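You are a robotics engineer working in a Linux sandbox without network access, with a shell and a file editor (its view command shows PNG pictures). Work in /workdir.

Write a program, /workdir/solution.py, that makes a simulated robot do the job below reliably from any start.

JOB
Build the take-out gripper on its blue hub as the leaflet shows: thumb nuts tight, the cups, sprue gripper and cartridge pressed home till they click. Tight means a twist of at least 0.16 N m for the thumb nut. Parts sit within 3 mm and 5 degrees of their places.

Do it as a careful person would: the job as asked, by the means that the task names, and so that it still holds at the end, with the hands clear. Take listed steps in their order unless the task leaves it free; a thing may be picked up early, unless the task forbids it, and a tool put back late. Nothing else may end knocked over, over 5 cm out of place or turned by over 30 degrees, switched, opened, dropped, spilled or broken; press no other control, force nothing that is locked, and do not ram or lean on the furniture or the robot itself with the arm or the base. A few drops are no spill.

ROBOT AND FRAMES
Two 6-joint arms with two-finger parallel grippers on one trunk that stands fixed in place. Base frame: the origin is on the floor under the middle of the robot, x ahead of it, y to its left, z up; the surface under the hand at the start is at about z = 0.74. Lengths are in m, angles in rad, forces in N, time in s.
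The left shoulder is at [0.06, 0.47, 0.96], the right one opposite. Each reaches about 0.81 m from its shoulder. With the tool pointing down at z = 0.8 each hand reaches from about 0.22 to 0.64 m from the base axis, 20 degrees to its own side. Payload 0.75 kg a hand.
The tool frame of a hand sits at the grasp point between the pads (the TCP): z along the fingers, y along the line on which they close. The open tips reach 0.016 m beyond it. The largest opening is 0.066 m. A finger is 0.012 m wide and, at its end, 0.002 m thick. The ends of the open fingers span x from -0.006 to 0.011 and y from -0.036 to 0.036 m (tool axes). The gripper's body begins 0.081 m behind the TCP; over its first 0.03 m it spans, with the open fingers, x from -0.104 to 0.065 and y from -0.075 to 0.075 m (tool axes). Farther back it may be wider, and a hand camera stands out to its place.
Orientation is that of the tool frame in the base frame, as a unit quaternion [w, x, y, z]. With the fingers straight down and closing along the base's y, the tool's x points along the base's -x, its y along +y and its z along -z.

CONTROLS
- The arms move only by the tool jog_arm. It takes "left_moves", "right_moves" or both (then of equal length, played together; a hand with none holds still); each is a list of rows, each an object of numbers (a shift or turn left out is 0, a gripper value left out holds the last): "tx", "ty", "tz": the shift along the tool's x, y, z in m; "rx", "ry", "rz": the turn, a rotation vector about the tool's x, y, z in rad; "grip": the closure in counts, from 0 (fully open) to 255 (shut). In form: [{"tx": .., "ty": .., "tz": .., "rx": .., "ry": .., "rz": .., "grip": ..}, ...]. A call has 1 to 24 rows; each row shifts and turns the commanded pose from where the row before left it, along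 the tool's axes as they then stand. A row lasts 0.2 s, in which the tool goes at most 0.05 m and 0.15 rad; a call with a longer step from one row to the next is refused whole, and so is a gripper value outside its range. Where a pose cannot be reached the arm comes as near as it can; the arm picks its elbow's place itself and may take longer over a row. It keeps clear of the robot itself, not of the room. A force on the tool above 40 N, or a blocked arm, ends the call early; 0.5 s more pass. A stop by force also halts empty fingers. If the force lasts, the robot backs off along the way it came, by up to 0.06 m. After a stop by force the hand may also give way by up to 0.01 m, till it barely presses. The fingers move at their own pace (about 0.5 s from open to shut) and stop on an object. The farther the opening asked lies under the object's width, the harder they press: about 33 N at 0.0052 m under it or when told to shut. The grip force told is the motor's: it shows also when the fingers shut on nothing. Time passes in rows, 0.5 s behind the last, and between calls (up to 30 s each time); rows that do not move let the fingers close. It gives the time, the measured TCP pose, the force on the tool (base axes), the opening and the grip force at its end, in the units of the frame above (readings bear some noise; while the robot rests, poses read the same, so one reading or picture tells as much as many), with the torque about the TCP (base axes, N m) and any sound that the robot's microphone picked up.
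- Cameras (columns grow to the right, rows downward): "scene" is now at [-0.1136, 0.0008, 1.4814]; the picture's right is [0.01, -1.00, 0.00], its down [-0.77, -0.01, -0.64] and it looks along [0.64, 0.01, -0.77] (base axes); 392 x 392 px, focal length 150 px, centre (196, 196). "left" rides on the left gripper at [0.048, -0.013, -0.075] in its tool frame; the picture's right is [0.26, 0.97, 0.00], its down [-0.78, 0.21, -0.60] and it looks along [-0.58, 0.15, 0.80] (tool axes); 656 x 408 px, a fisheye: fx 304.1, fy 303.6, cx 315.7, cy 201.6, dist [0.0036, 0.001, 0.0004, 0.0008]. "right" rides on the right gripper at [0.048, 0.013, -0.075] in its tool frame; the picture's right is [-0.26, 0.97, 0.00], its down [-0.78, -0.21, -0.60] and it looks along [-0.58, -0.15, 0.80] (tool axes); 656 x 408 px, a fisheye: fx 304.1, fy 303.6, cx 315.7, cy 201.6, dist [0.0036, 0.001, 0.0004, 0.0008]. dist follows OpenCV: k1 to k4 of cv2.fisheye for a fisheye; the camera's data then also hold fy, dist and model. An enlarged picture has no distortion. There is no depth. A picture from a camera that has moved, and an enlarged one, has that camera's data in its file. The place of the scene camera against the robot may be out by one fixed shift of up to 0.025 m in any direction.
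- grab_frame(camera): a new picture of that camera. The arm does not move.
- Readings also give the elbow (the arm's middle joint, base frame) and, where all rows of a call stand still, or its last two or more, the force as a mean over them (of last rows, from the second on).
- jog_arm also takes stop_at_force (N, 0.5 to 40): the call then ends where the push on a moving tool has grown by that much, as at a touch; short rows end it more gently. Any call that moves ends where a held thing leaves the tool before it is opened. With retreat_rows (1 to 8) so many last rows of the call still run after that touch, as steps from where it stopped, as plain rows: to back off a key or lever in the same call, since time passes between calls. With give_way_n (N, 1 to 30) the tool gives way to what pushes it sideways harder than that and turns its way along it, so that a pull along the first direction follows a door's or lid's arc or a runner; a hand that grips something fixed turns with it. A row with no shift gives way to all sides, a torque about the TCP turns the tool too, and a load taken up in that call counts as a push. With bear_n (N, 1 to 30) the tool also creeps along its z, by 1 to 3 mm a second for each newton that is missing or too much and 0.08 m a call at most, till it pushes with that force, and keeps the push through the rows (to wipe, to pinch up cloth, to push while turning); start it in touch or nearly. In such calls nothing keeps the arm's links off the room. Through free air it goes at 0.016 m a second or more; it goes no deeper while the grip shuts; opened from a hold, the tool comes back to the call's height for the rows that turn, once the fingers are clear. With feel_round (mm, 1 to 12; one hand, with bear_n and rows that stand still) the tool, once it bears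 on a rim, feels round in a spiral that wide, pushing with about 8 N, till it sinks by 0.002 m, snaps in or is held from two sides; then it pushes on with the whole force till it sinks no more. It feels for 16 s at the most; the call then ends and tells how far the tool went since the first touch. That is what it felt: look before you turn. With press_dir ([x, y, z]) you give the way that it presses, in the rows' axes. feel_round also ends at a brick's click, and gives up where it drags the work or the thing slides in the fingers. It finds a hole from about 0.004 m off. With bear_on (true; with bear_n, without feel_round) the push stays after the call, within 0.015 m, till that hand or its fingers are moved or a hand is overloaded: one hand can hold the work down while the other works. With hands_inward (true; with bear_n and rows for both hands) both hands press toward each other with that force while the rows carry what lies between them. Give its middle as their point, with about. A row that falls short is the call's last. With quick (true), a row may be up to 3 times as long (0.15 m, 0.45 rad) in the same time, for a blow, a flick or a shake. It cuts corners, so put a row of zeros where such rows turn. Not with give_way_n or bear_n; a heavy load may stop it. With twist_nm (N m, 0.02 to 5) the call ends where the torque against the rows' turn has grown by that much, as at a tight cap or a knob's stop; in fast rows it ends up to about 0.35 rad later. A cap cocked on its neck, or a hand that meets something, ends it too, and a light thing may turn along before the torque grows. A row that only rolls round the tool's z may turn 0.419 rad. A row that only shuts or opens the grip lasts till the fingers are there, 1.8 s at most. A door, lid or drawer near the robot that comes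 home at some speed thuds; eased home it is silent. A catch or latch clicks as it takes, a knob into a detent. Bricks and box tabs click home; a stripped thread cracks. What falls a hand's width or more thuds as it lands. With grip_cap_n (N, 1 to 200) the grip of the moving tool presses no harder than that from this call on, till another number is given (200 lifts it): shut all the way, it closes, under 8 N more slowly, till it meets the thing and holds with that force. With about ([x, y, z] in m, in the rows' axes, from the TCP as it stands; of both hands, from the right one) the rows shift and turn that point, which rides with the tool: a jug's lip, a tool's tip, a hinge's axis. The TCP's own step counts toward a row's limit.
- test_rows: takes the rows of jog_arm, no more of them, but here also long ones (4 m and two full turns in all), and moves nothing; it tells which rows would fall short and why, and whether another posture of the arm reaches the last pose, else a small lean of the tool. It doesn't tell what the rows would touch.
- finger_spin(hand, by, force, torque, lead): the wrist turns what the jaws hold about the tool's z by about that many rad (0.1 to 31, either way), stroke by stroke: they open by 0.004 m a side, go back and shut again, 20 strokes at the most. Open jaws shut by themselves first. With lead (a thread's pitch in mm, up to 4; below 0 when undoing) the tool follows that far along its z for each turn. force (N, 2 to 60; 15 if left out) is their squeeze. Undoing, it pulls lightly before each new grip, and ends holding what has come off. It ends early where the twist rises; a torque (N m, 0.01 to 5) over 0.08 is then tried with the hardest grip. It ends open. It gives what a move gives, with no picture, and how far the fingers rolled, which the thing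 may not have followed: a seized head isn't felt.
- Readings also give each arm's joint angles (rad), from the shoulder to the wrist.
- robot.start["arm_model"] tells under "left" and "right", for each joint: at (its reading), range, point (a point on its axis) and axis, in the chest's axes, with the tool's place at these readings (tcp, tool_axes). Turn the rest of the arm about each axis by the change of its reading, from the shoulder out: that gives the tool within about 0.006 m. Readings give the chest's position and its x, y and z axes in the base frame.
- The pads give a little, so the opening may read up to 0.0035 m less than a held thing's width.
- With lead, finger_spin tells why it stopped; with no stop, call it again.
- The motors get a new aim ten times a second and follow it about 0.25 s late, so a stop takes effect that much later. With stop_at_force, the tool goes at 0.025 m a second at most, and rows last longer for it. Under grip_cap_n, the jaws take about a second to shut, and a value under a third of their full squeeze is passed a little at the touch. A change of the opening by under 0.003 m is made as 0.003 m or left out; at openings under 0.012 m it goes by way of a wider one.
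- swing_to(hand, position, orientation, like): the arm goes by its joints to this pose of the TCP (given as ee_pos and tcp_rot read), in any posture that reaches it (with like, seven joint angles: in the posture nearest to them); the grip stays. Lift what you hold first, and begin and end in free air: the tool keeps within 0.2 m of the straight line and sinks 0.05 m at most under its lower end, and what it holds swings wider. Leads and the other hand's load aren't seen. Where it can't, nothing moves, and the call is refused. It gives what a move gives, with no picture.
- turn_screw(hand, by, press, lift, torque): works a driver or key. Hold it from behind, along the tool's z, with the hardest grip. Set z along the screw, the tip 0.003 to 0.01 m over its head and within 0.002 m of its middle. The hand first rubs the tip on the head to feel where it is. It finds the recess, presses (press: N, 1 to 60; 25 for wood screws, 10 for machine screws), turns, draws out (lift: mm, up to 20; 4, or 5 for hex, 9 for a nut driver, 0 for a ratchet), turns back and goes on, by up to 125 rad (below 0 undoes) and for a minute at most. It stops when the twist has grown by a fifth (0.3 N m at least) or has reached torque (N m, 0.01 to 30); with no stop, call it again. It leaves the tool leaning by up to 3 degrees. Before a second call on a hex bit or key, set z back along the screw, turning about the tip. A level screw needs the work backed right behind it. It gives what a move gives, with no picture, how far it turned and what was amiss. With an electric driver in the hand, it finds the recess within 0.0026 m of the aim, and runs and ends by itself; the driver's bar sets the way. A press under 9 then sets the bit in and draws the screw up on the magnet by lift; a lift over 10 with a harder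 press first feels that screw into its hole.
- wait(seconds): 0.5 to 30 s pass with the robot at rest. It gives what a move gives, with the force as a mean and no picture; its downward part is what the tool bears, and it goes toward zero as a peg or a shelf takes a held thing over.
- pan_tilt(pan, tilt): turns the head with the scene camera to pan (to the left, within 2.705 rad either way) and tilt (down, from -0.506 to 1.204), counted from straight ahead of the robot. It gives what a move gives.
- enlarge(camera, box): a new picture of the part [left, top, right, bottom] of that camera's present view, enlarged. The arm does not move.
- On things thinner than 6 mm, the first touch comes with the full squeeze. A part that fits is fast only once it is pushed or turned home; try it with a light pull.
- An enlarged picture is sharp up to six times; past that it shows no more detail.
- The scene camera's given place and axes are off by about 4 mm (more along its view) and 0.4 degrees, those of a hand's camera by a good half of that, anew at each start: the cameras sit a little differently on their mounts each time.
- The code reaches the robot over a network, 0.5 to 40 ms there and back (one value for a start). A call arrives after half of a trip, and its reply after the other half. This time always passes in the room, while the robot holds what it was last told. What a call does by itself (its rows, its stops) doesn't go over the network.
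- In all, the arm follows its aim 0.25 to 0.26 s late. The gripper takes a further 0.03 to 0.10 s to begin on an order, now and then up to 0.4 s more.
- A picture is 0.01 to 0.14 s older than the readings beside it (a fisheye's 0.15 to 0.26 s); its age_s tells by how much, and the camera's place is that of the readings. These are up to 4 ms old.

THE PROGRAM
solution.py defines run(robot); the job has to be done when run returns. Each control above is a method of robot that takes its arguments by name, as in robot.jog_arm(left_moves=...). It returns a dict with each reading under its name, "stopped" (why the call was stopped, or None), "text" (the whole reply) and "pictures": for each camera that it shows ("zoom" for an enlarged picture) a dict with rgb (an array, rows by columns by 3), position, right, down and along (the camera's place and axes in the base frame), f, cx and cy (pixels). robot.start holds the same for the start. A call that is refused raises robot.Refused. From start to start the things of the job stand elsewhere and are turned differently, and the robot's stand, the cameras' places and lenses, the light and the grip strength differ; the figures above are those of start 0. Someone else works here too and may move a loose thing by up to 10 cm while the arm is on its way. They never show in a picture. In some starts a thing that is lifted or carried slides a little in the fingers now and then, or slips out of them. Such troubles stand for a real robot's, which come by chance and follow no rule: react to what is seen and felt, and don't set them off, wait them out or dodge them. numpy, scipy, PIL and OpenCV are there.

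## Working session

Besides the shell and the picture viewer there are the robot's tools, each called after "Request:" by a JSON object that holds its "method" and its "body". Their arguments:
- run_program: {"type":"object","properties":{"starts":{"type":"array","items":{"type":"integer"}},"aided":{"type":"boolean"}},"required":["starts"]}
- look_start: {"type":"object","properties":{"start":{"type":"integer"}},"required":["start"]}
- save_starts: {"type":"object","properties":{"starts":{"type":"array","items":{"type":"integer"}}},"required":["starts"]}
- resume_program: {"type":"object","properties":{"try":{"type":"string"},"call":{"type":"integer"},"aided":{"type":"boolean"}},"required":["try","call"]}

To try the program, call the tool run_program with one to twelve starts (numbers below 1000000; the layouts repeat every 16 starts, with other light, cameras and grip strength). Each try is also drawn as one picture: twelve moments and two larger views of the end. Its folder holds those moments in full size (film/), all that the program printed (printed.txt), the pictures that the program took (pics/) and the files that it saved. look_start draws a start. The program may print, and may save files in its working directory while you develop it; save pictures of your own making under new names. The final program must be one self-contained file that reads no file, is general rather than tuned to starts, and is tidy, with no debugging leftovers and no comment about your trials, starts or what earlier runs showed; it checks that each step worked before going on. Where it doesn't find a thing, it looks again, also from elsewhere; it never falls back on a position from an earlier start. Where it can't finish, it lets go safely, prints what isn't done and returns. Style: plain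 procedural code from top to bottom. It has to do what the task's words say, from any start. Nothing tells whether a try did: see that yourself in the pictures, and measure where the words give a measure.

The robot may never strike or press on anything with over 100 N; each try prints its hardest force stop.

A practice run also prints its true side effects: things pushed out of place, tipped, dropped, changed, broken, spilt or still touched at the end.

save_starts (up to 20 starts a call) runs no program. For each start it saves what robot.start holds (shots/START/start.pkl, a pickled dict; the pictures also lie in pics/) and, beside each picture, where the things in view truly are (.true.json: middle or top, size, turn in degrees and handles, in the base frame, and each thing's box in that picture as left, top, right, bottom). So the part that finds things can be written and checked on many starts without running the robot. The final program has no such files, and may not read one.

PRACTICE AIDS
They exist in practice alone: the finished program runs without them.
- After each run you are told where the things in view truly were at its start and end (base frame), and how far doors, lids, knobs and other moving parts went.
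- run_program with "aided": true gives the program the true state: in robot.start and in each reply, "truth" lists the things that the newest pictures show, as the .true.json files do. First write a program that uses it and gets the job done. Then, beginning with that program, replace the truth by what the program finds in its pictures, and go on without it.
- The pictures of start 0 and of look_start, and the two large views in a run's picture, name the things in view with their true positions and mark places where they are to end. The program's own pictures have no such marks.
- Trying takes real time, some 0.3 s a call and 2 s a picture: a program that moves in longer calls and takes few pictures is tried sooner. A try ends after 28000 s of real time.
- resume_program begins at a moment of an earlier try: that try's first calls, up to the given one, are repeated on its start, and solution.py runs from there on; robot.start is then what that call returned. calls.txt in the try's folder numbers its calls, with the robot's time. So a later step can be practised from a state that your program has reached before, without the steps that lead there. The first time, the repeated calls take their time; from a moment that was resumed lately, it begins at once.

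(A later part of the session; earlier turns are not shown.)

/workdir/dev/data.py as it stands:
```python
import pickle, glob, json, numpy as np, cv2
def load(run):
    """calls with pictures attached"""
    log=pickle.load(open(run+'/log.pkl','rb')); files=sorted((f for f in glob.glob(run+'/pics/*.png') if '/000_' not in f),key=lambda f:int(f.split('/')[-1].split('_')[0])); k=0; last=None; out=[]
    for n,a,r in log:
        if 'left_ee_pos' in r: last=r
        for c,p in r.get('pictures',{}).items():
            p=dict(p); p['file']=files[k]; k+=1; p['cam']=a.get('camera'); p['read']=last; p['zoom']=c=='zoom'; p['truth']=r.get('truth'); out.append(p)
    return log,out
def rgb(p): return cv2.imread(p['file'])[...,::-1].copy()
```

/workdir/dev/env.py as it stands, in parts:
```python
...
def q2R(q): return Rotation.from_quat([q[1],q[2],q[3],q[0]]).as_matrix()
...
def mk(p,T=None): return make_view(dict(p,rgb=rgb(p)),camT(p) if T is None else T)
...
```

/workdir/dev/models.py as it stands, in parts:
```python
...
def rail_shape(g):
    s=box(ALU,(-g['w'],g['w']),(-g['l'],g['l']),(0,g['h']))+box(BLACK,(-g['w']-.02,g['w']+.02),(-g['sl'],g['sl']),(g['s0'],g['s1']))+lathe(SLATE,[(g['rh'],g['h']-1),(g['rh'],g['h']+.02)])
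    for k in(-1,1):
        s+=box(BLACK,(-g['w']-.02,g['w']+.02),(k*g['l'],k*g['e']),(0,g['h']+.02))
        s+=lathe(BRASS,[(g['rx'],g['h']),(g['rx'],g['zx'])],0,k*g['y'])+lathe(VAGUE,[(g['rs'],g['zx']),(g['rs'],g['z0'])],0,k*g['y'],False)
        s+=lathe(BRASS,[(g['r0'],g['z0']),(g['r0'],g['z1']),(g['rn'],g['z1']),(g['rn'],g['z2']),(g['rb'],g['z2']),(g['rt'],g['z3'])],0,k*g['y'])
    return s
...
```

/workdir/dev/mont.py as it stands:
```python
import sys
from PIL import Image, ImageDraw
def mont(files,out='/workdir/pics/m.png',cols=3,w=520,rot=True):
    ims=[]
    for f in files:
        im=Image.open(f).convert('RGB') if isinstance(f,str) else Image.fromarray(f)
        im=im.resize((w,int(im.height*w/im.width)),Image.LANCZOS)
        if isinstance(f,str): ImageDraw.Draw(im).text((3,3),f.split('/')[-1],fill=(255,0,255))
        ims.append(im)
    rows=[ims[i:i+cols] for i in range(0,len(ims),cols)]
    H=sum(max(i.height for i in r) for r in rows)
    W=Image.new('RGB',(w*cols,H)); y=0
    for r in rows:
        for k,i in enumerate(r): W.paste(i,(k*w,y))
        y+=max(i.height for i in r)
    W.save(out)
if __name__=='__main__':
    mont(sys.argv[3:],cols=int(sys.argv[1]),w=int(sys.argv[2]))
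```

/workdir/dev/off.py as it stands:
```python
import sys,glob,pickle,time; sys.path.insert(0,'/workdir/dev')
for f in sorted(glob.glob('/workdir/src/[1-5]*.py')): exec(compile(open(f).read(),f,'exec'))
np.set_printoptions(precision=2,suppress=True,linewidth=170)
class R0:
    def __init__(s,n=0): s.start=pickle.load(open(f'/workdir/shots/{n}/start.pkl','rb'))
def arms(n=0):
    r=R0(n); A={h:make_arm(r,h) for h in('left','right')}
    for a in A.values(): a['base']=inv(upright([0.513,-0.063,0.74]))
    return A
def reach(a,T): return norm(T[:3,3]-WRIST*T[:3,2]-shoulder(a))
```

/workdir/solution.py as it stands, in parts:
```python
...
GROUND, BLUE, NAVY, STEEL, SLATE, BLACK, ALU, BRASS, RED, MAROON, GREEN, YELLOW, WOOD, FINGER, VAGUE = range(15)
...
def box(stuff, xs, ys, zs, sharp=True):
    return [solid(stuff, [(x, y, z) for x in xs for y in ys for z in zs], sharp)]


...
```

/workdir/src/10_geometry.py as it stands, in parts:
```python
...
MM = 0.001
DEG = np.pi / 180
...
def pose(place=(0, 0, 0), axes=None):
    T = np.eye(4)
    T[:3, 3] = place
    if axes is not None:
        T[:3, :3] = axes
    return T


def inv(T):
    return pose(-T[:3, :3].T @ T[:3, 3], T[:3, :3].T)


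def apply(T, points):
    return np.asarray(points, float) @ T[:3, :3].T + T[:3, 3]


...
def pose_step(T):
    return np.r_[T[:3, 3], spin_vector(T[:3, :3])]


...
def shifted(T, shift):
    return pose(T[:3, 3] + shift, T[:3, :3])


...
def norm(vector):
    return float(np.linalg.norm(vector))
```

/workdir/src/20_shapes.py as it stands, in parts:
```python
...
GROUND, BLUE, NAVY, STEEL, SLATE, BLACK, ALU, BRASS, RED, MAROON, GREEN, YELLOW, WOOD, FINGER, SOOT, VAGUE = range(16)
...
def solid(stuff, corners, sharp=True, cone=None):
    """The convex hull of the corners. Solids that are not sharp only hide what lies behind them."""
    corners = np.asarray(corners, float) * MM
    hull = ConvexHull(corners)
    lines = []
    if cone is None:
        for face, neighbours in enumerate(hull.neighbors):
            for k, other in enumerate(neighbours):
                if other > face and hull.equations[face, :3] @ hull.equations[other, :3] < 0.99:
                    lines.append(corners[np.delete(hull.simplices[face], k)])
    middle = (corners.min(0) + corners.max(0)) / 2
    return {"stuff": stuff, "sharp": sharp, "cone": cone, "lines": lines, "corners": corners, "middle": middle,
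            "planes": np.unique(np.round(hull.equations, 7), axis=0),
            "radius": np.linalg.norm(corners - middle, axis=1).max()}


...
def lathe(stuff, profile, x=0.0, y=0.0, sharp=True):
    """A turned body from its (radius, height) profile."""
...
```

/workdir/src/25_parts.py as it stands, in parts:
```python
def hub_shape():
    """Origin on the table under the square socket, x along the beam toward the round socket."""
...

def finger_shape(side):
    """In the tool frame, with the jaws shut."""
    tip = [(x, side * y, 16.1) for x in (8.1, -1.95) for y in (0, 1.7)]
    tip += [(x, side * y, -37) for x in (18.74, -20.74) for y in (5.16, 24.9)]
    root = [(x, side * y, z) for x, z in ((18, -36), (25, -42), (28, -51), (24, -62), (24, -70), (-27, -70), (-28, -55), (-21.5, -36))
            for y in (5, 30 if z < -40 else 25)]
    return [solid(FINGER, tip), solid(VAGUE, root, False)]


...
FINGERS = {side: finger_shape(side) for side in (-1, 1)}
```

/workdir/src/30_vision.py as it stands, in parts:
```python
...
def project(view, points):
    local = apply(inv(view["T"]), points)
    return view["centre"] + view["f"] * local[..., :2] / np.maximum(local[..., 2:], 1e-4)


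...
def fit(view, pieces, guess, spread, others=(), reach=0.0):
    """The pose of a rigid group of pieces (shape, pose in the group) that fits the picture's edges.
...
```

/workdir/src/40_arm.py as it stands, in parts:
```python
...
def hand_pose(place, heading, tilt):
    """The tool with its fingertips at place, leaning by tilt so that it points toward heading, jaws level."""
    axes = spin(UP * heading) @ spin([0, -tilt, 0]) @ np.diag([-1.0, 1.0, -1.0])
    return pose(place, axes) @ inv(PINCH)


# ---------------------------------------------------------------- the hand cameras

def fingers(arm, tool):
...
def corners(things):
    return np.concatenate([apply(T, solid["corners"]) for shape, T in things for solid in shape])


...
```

View /workdir/pics/m.png

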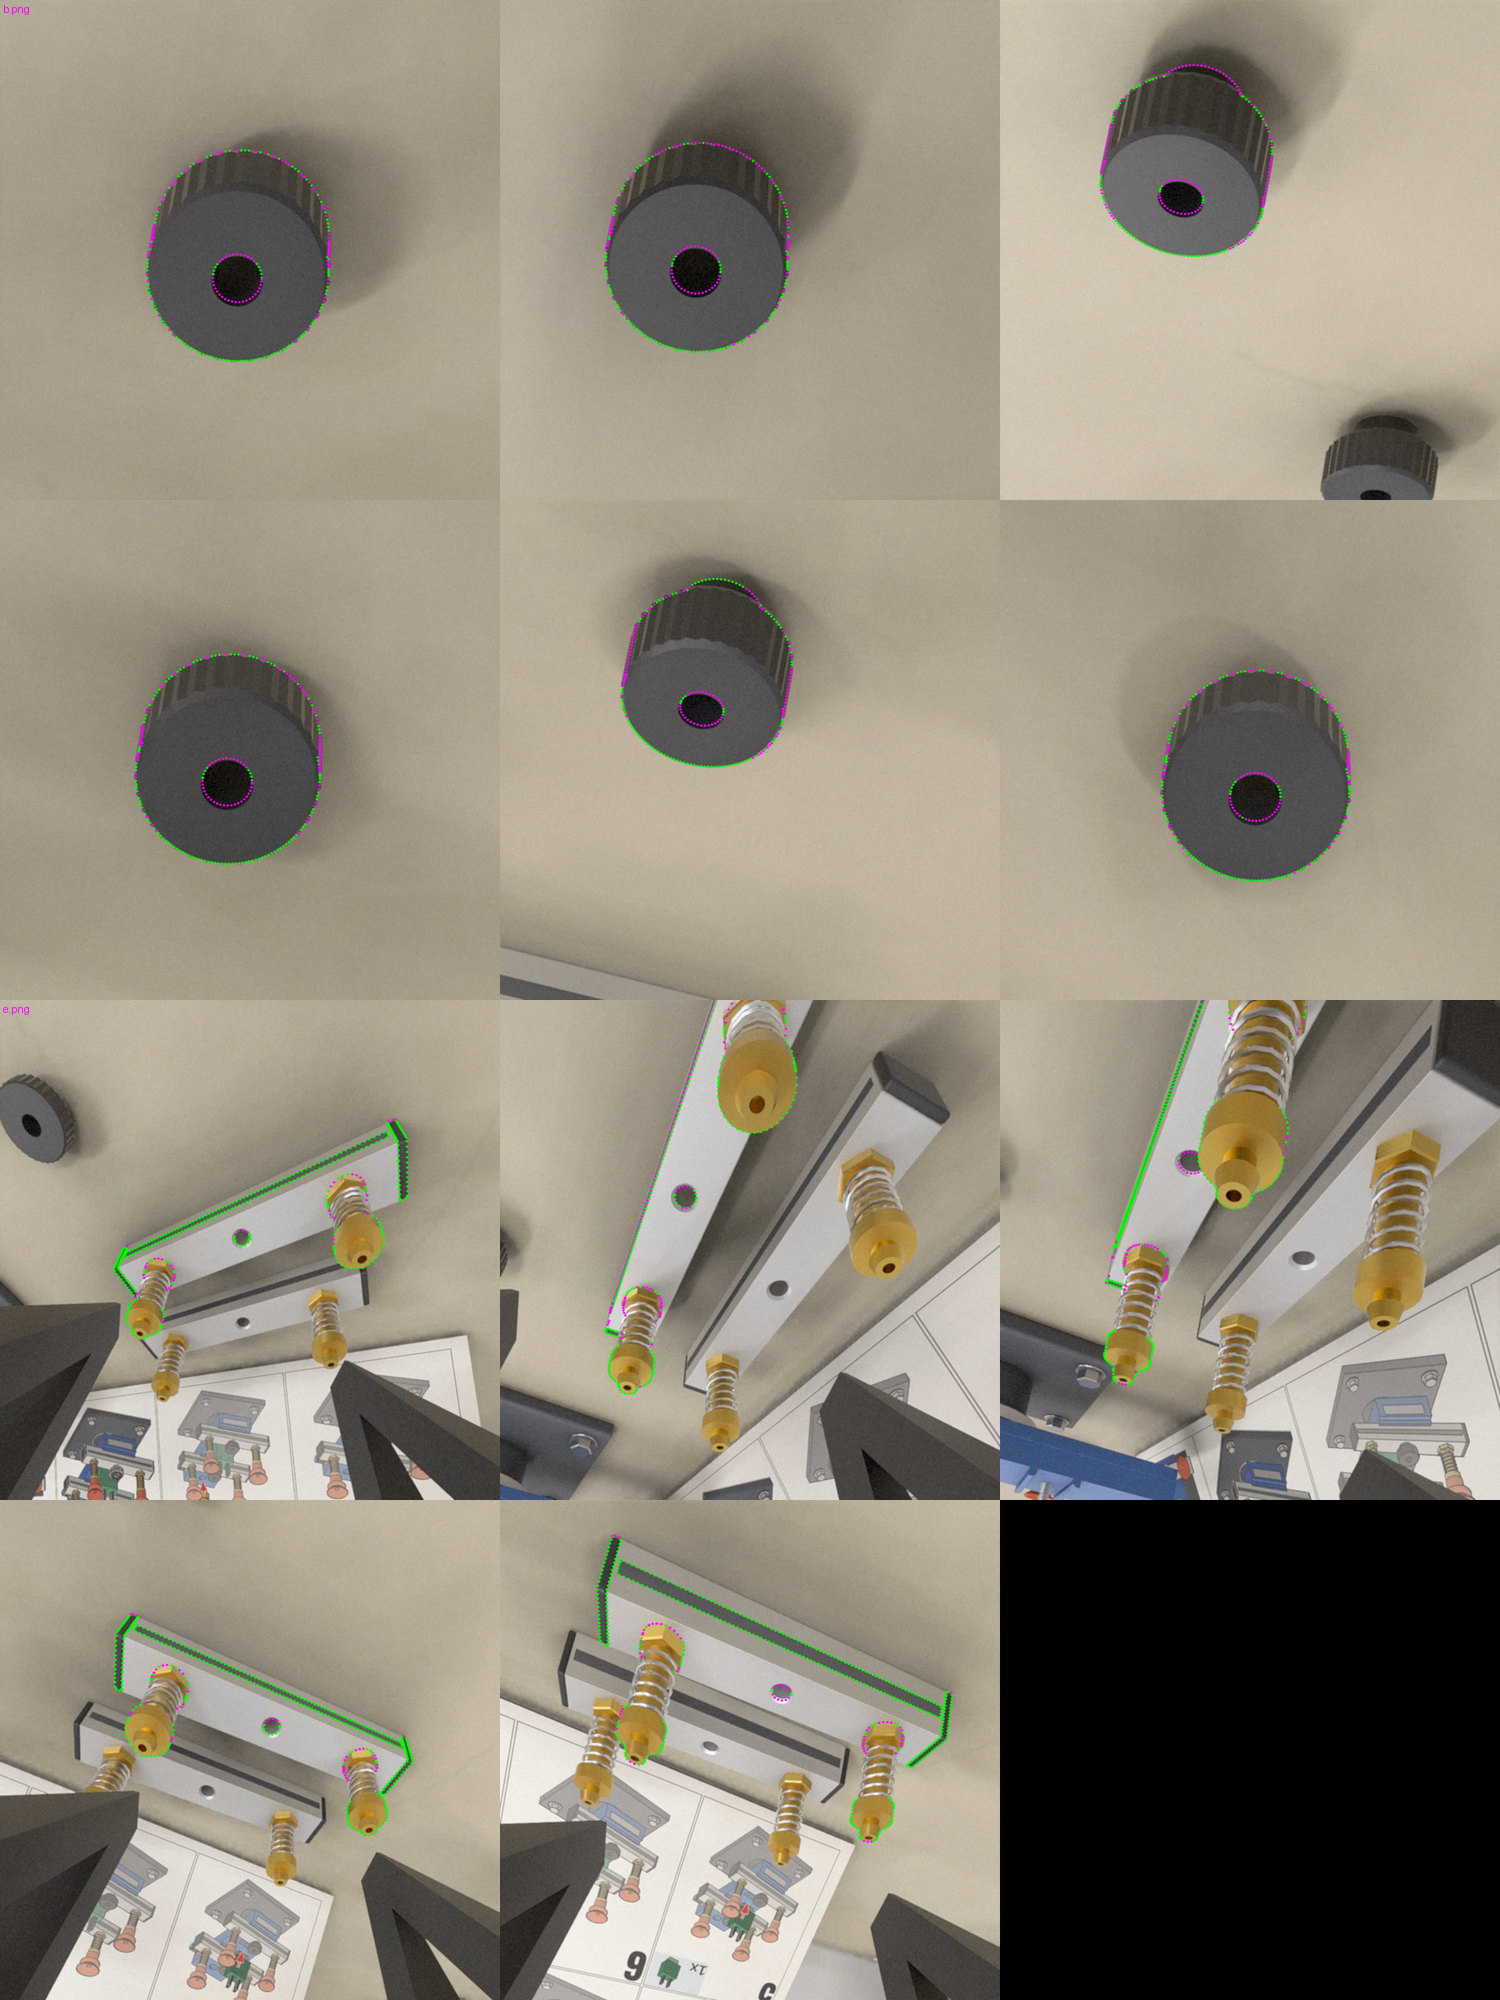

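```bash
cd /workdir
ls runs/006_start0/pics/*.png runs/004_start0/pics/*.png | wc -l; python3 dev/mont.py 6 300 $(ls runs/006_start0/pics/*zoom.png | head -24); cat runs/006_start0/solution.py | tail -30
```

```text
58
            LOG.append((n,k,{a:(b if a!='pictures' else {c:{x:y for x,y in p.items() if x!='rgb'} for c,p in b.items()}) for a,b in r.items()}))
            return r
        return f
def dump(): pickle.dump(LOG,open('log.pkl','wb'))
def toolR(az,tilt):
    return RZ(az)@RY(-tilt)@DOWN
CAM={'left':(np.array([0.048,-0.013,-0.075]),np.array([[0.26,0.97,0],[-0.78,0.21,-0.6],[-0.58,0.15,0.8]]).T),'right':(np.array([0.048,0.013,-0.075]),np.array([[-0.26,0.97,0],[-0.78,-0.21,-0.6],[-0.58,-0.15,0.8]]).T)}
def fish(h,p,R,X):
    q=(X-(p+R@CAM[h][0]))@(R@CAM[h][1]); r=np.hypot(q[:,0],q[:,1]); th=np.arctan2(r,q[:,2])
    return np.c_[315.7+304*th*q[:,0]/r,201.6+304*th*q[:,1]/r]
def run(robot):
    robot=Rec(robot)
    robot.swing_to(hand='left',position=[0.3,0.3,1.05],orientation=R2q(DOWN))
    robot.swing_to(hand='right',position=[0.3,-0.4,1.0],orientation=R2q(DOWN))
    for g in (0,90,160,200,255,0):
        r=robot.jog_arm(left_moves=[{'grip':g}],right_moves=[{'grip':g}])
        r=robot.wait(seconds=1)
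        print(g,r['left_gripper_width'],r['right_gripper_width'],r['left_finger_force'],r['right_finger_force'])
        for h in('left','right'):
            robot.grab_frame(camera=h)
            robot.enlarge(camera=h,box=[165,30,465,330])
    robot.jog_arm(right_moves=[{'grip':160}])
    for az in (0,90,45,135,-45):
        try:
            robot.swing_to(hand='right',position=[0.33,-0.15,0.93],orientation=R2q(toolR(az,0)))
            robot.swing_to(hand='left',position=[0.33,0.08,1.0],orientation=R2q(toolR(-80,55)))
        except robot.Refused as e: print(az,e); continue
        robot.wait(seconds=1)
        robot.enlarge(camera='left',box=[165,50,465,350])
    dump()
```

View /workdir/pics/m.png

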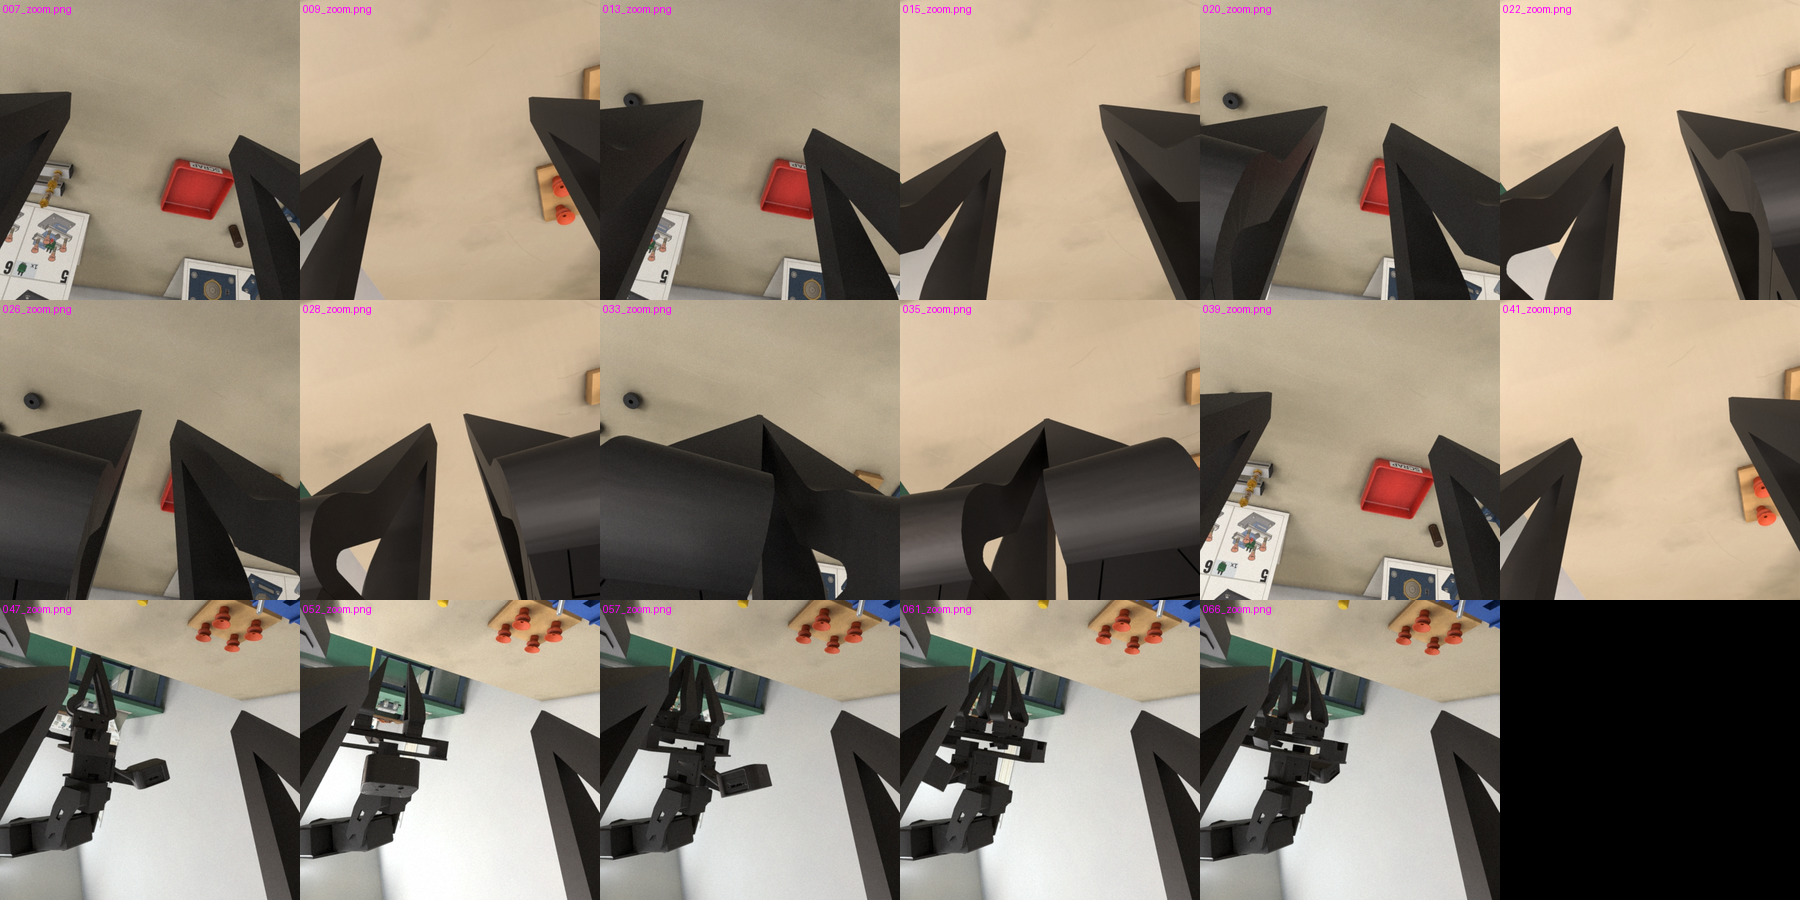

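```bash
cd /workdir; cat > /tmp/t.py <<'EOF'
exec(open('/workdir/dev/env.py').read())
exec(open('/workdir/src/25_parts.py').read())
log,P=load('runs/006_start0'); ims=[]
for p in P[-5:-1]:
    v=mk(p); r=p['read']; T=pose(r['right_ee_pos'],q2R(r['right_tcp_rot'])); w=r['right_gripper_width']
    pcs=[(FINGERS[s],pose([0,s*w/2,0])) for s in(-1,1)]
    T2,q,_=fit(v,pcs,T,[6*MM]*3+[0.01]*3,reach=0.015); print(q,pose_step(inv(T)@T2)*1000)
    c=project(v,apply(T2,[0,0,-0.05])).astype(int); S=3
    im=(255*(v['rgb']/255)**0.5).astype(np.uint8); im=cv2.resize(im,None,fx=S,fy=S,interpolation=cv2.INTER_CUBIC)
    body=box(VAGUE,(-104,65),(-75,75),(-111,-81))
    for sh,Q in pcs+[(body,np.eye(4))]:
        for s in sh:
            for a,b in s['lines']:
                u=(project(v,apply(T2@Q,[a,b]))+.5)*S-.5; cv2.line(im,tuple(u[0].astype(int)),tuple(u[1].astype(int)),(0,255,0),1,cv2.LINE_AA)
    x0=max(0,c[0]-150); y0=max(0,c[1]-130); ims.append(im[y0*S:(y0+300)*S,x0*S:(x0+300)*S])
mont(ims,cols=2,w=850)
EOF
python3 /tmp/t.py
```

```text
0.32222222222222224 [ 7.187 -0.559  3.101 -0.976  4.715  2.166]
0.4879518072289157 [ -3.657   7.092   0.837 -35.389   3.636  -1.181]
0.36496350364963503 [ 4.958  6.016  4.792 -5.667  7.032 -0.953]
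0.6130952380952381 [ -5.954   4.137   2.254 -19.667 -14.255  11.285]
```

View /workdir/pics/m.png

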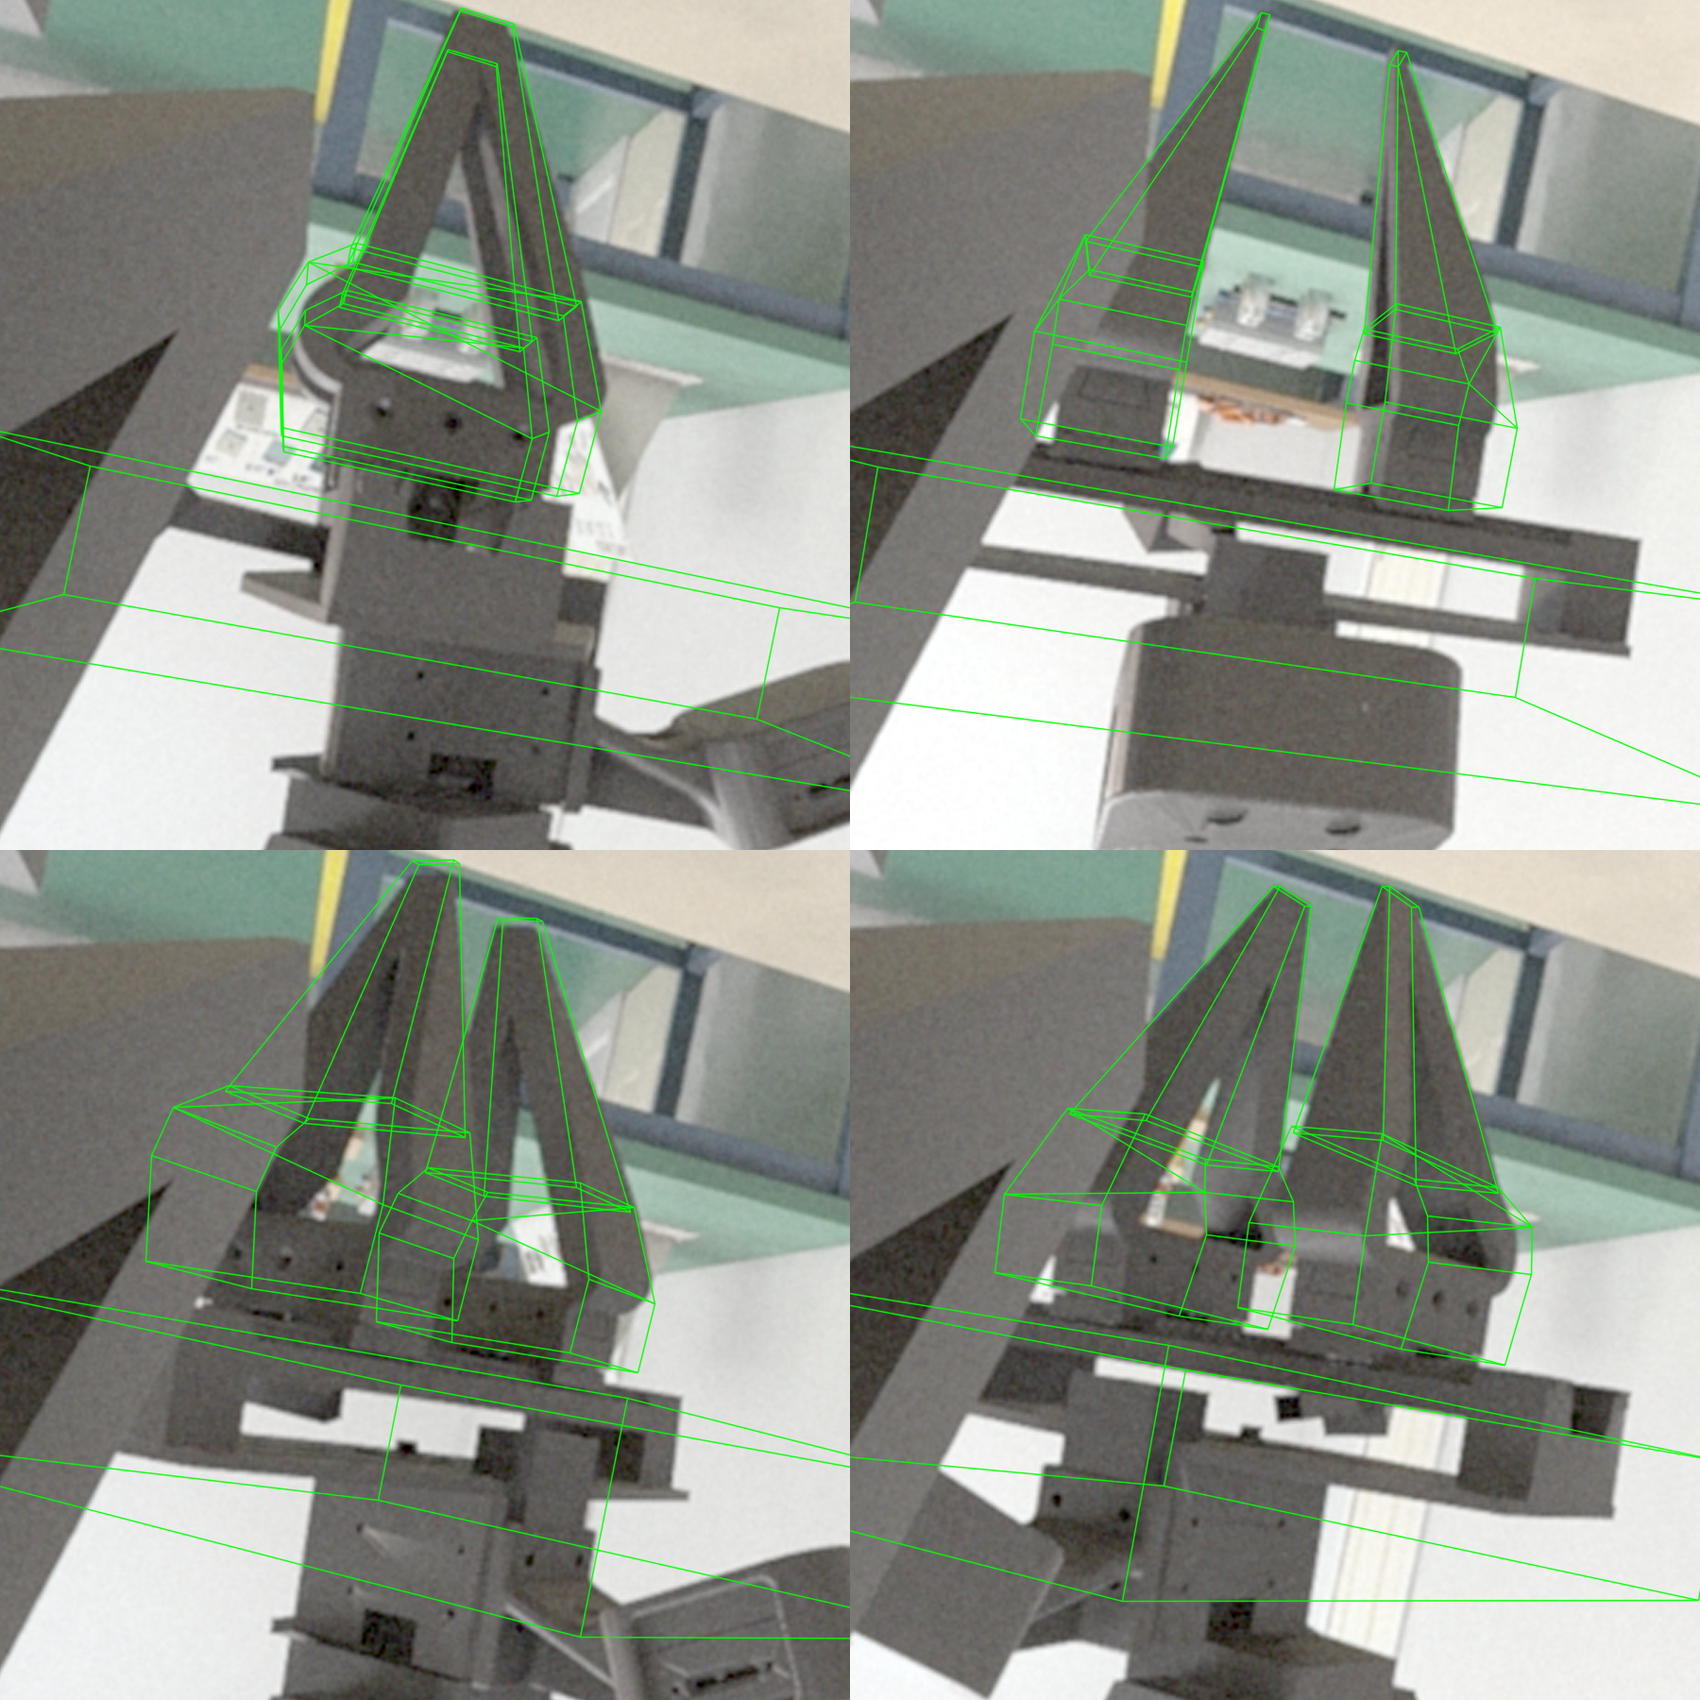

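```bash
cd /workdir; python3 - <<'EOF'
s=open('/workdir/src/20_shapes.py').read()
s=s.replace('''"corners": corners, "middle": middle,''','''"corners": corners, "middle": middle,
            "faces": corners[hull.simplices],''')
s+='''

def cloud(shape, spacing):
    """Points all over a shape's surface."""
    points = []
    for a, b, c in np.concatenate([solid["faces"] for solid in shape]):
        n = int(max(norm(a - b), norm(b - c), norm(c - a)) / spacing) + 1
        points += [(i * a + j * b + (n - i - j) * c) / n for i in range(n + 1) for j in range(n + 1 - i)]
    points = np.array(points)
    points = points[np.unique(np.round(points / spacing), axis=0, return_index=True)[1]]
    return np.concatenate([points] + [solid["corners"] for solid in shape if not solid["cone"]])


def clearance(points, things, enough=0.02):
    """How far the points stay from the things, a list of (shape, pose); below zero if inside one."""
    least = enough
    for shape, T in things:
        local = apply(inv(T), points)
        low, high = local.min(0), local.max(0)
        for solid in shape:
            if np.all((solid["low"] < high + least) & (solid["high"] > low - least)):
                near = local[np.all((local > solid["low"] - enough) & (local < solid["high"] + enough), 1)]
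                if len(near):
                    least = min(least, (near @ solid["planes"][:, :3].T + solid["planes"][:, 3]).max(1).min())
    return least
'''
s=s.replace('''    middle = (corners.min(0) + corners.max(0)) / 2
''','''    low, high = corners.min(0), corners.max(0)
    middle = (low + high) / 2
''').replace('''"faces": corners[hull.simplices],''','''"low": low, "high": high, "faces": corners[hull.simplices],''')
open('/workdir/src/20_shapes.py','w').write(s)
s=open('/workdir/src/25_parts.py').read()
s=s[:s.index('def finger_shape')]+'''def rail_shape():
    """Origin under the middle hole, y along the rail."""
    shape = box(ALU, (-9.95, 9.95), (-62.3, 62.3), (0, 20)) + box(BLACK, (-9.97, 9.97), (-60.9, 60.9), (7.4, 12.6))
    for side in (-1, 1):
        y = side * STEM / MM
        shape += box(BLACK, (-9.97, 9.97), (side * 62.3, side * 64.95), (0, 20.02))
        shape += lathe(BRASS, [(7, 20), (7, 24.6)], 0, y, False) + lathe(VAGUE, [(5.6, 24.6), (5.6, 50.3)], 0, y, False)
        shape += lathe(BRASS, [(7.48, 50.3), (7.48, 56.5), (2.6, 56.5), (2.6, 59.6), (3.8, 59.6), (2.9, 63.3)], 0, y)
    return shape


def sprue_gripper_shape():
    """Origin where the body meets its tenon, y along the body's long side."""
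    body = [(i * (9.9 - a), j * (15.9 - b), z) for i in (-1, 1) for j in (-1, 1)
            for a, b, z in ((0.6, 0.6, 34.1), (0, 0.6, 33.5), (0.6, 0, 33.5), (0, 0.6, 0), (0.6, 0, 0))]
    shape = [solid(GREEN, body)] + box(VAGUE, (-6, 6), (-10, 10), (-12, 0), False)
    for side in (-1, 1):
        shape += box(BLACK, (-3.8, 3.8), (side * 5.1, side * 9.9), (34.1, 56.1))
    return shape


def finger_shape(side):
    """In the tool frame, with the jaws shut."""
    tip = [(x, side * y, 16.1) for x in (8.1, -1.95) for y in (0, 1.7)]
    tip += [(x, side * y, -37) for x in (18.74, -20.74) for y in (5.16, 24.9)]
    profile = ((18, -36), (25, -43), (27.5, -52), (23, -63), (20, -80), (-25, -80), (-27, -55), (-21.5, -36))
    root = [(x, side * y, z) for x, z in profile for y in (5, 26)]
    return [solid(FINGER, tip), solid(VAGUE, root, False)]


STEM = 43.7 * MM
HUB = hub_shape()
RAIL = rail_shape()
NUT = lathe(BLACK, [(6.7, 0), (6.7, 5.8), (11.78, 5.8), (11.78, 14.2), (11, 15)]) + lathe(SOOT, [(3.2, 14), (3.2, 15.02)])
CUP = lathe(RED, [(7.95, 0), (7.95, 11), (12.2, 13.7), (12.97, 15.4), (12.2, 17.3), (10, 19), (15.05, 26.3), (15.05, 27)])
SPRUE_GRIPPER = sprue_gripper_shape()
CARTRIDGE = lathe(YELLOW, [(9, 0), (9, 12), (7.94, 12), (7.94, 35.9), (6.6, 38)])
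CARTRIDGE += lathe(VAGUE, [(5.5, -12), (5.5, 0)], sharp=False)
PEG_BOARD = box(WOOD, (-60, 60), (-60, 60), (0, 10))
PARTS_BLOCK = box(WOOD, (-20, 20), (-60, 60), (0, 18))
FINGERS = {side: finger_shape(side) for side in (-1, 1)}
PALM = (box(VAGUE, (-27, 27), (-75, 75), (-111, -80)) + box(VAGUE, (0, 65), (-30, 30), (-111, -78))
        + box(VAGUE, (-104, 0), (-30, 30), (-160, -81)) + box(VAGUE, (-35, 35), (-40, 40), (-230, -111)))
FINGER_POINTS = {side: cloud(FINGERS[side], 4 * MM) for side in (-1, 1)}
PALM_POINTS = cloud(PALM, 12 * MM)
'''
open('/workdir/src/25_parts.py','w').write(s)
s=open('/workdir/src/40_arm.py').read()
s=s.replace('''# ---------------------------------------------------------------- the hand cameras
''','''def hand_points(width):
    return np.concatenate([PALM_POINTS] + [FINGER_POINTS[side] + [0, side * width / 2, 0] for side in (-1, 1)])


# ---------------------------------------------------------------- the hand cameras
''')
open('/workdir/src/40_arm.py','w').write(s)
EOF
cat > /tmp/t.py <<'EOF'
exec(open('/workdir/dev/off.py').read())
A=arms(); a=A['right']
I=np.eye(4); rails=[(RAIL,pose([x,0,0.066])) for x in(-.042,.042)]; nuts=[(NUT,pose([x,0,0.086])) for x in(-.042,.042)]
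cupP=[np.array([x,y,0.1225]) for x in(.042,-.042) for y in (STEM,-STEM)]; cups=[(CUP,pose(p)) for p in cupP]; spr=[(SPRUE_GRIPPER,pose([0,0,.066]))]
print(len(hand_points(0)))
def table(name,p,w,obs,heads,tilts,up=0.015):
    print(name,p,w); print('     ',' '.join('%5d'%h for h in heads))
    H=hand_points(w)
    for t in tilts:
        row=[]
        for h in heads:
            T=hand_pose(p,h*DEG,t*DEG); r=max(reach(a,T),reach(a,shifted(T,[0,0,up])))
            row.append('    .' if r>0.597 else '%5.0f'%(1000*clearance(apply(T,H),obs)))
        print('t%3d '%t,' '.join(row))
hs=range(-30,121,10)
allo=[(HUB,I)]+rails+nuts+cups+spr
t0=time.time()
table('cartridge',[.091,0,.066+.033],0.022,allo,hs,range(20,81,5))
print(time.time()-t0)
table('cartridge press',[.091,0,.066+.039],0.0,allo,hs,range(20,61,5))
table('sprue body 20',[0,0,.066+.028],0.026,[(HUB,I)]+rails+nuts+cups,[-90,90],range(0,61,5))
table('sprue body 32',[0,0,.066+.028],0.038,[(HUB,I)]+rails+nuts+cups,[0],range(0,61,5))
table('sprue jaws 8',[0,0,.066+.048],0.014,[(HUB,I)]+rails+nuts+cups,[90],range(0,61,5))
table('sprue jaws 20',[0,0,.066+.048],0.026,[(HUB,I)]+rails+nuts+cups,[0],range(0,61,5))
table('far nut',[.042,0,.086+.0105],0.030,[(HUB,I)]+rails+nuts[:1],hs,range(10,41,5))
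table('near nut',[-.042,0,.086+.0105],0.030,[(HUB,I)]+rails,hs,range(0,31,5))
EOF
python3 /tmp/t.py
```

```text
2362
cartridge [0.091, 0, 0.099] 0.022
        -30   -20   -10     0    10    20    30    40    50    60    70    80    90   100   110   120
t 20      .     .     .     .     .     .     .     .     .     .     .     .     .     .     .     .
t 25      .     .     .     .     .     .     .     .     .     .     .     .     .     .     .     .
t 30      .     .     .     .    -3    -2    -2     1    -1    -2     .     .     .     .     .     .
t 35      .     .     .    -3    -4    -4    -4     1    -4    -4    -4     .     .     .     .     .
t 40      .     .     .    -3    -4    -3    -4    -0    -4    -4    -3    -4     .     .     .     .
t 45      .     .    -5    -3    -5    -5    -5    -0    -3    -5    -4    -4     .     .     .     .
t 50      .     .    -4    -4    -4    -3    -5    -0    -4    -4    -4    -4     .     .     .     .
t 55      .     .    -5    -3    -5    -3    -5    -1    -3    -3    -3    -4    -0     .     .     .
t 60      .     .    -4    -2    -4    -4    -4    -1    -3    -4    -4    -4    -1     .     .     .
t 65      .    -4    -5    -3    -5    -4    -5    -1    -3    -4    -4    -4    -1     .     .     .
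t 70      .    -4    -5    -5    -5    -4    -4    -2    -4    -4    -4    -4    -0     .     .     .
t 75      .    -7    -7    -7    -7    -7    -5    -4    -4    -3    -4    -4     1     .     .     .
t 80      .   -10   -11   -11   -11   -11    -6    -4    -5    -3    -2    -4     2     .     .     .
0.6248884201049805
cartridge press [0.091, 0, 0.10500000000000001] 0.0
        -30   -20   -10     0    10    20    30    40    50    60    70    80    90   100   110   120
t 20      .     .     .     .     .     .     .     .     .     .     .     .     .     .     .     .
t 25      .     .     .     .     .     .     .     .     .     .     .     .     .     .     .     .
t 30      .     .     .     .    -1    -1    -1    -1    -1    -1     .     .     .     .     .     .
t 35      .     .     .     2    -3    -4    -4    -3    -4    -4    -4     .     .     .     .     .
t 40      .     .     .     2    -3    -3    -3    -4    -4    -3    -3     0     .     .     .     .
t 45      .     .    -3     0    -3    -4    -3    -3    -3    -3    -4     0     .     .     .     .
t 50      .     .    -3     1    -3    -5    -5    -5    -5    -5    -3     0     .     .     .     .
t 55      .     .    -3     1    -3    -4    -3    -5    -3    -3    -3    -0     3     .     .     .
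t 60      .     .    -3    -3    -3    -5    -3    -4    -3    -3    -4     0     4     .     .     .
sprue body 20 [0, 0, 0.094] 0.026
        -90    90
t  0      .     .
t  5      .     .
t 10      .    -1
t 15      .    -3
t 20      .    -4
t 25      .    -4
t 30      .    -4
t 35      .    -4
t 40      .    -5
t 45      .    -4
t 50      .    -4
t 55      .    -5
t 60      .    -4
sprue body 32 [0, 0, 0.094] 0.038
          0
t  0      .
t  5      .
t 10     -2
t 15     -3
t 20     -4
t 25     -4
t 30     -4
t 35     -5
t 40     -5
t 45     -5
t 50     -4
t 55     -5
t 60     -5
sprue jaws 8 [0, 0, 0.114] 0.014
         90
t  0      .
t  5      .
t 10      .
t 15      6
t 20      4
t 25      1
t 30     -1
t 35     -2
t 40     -3
t 45     -3
t 50     -2
t 55     -3
t 60     -3
sprue jaws 20 [0, 0, 0.114] 0.026
          0
t  0      .
t  5      .
t 10      5
t 15      4
t 20      2
t 25      1
t 30     -1
t 35     -3
t 40     -4
t 45     -3
t 50     -3
t 55     -3
t 60     -4
far nut [0.042, 0, 0.09649999999999999] 0.03
        -30   -20   -10     0    10    20    30    40    50    60    70    80    90   100   110   120
t 10      .     .     .     .     .     .     .     .     .     .     .     .     .     .     .     .
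t 15      .     .     .     .     .     .     .     3     .     .     .     .     .     .     .     .
t 20      .     .     .     6     4     2     0    -0     3     6     7     7     .     .     .     .
t 25      .     .     5     6     5     2    -1    -1     1     3     6     6     6     .     .     .
t 30      .     .     5     6     5     2    -1    -3    -1     0     3     6     6     .     .     .
t 35      .     2     5     6     5     2    -1    -3    -3    -1     2     5     6     5     .     .
t 40      .     2     6     6     6     2    -1    -2    -2    -2    -1     5     6     5     .     .
near nut [-0.042, 0, 0.09649999999999999] 0.03
        -30   -20   -10     0    10    20    30    40    50    60    70    80    90   100   110   120
t  0      3     4     5     5     5     4     3     5     8     8     8     8     8     8     8     8
t  5      4     4     4     5     4     4     4     6     8     8     8     8     8     8     8     8
t 10      2     3     5     5     5     3     2     5     8     8     8     8     8     8     8     8
t 15      1     2     4     6     4     2     1     3     6     7     7     7     7     7     7     7
t 20      0     2     4     6     4     2     0    -0     3     6     7     7     7     7     7     6
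t 25     -1     2     5     6     5     2    -1    -1     1     3     6     6     6     6     6     3
t 30     -1     2     5     6     5     2    -1    -3    -1     0     3     6     6     6     3     0
```

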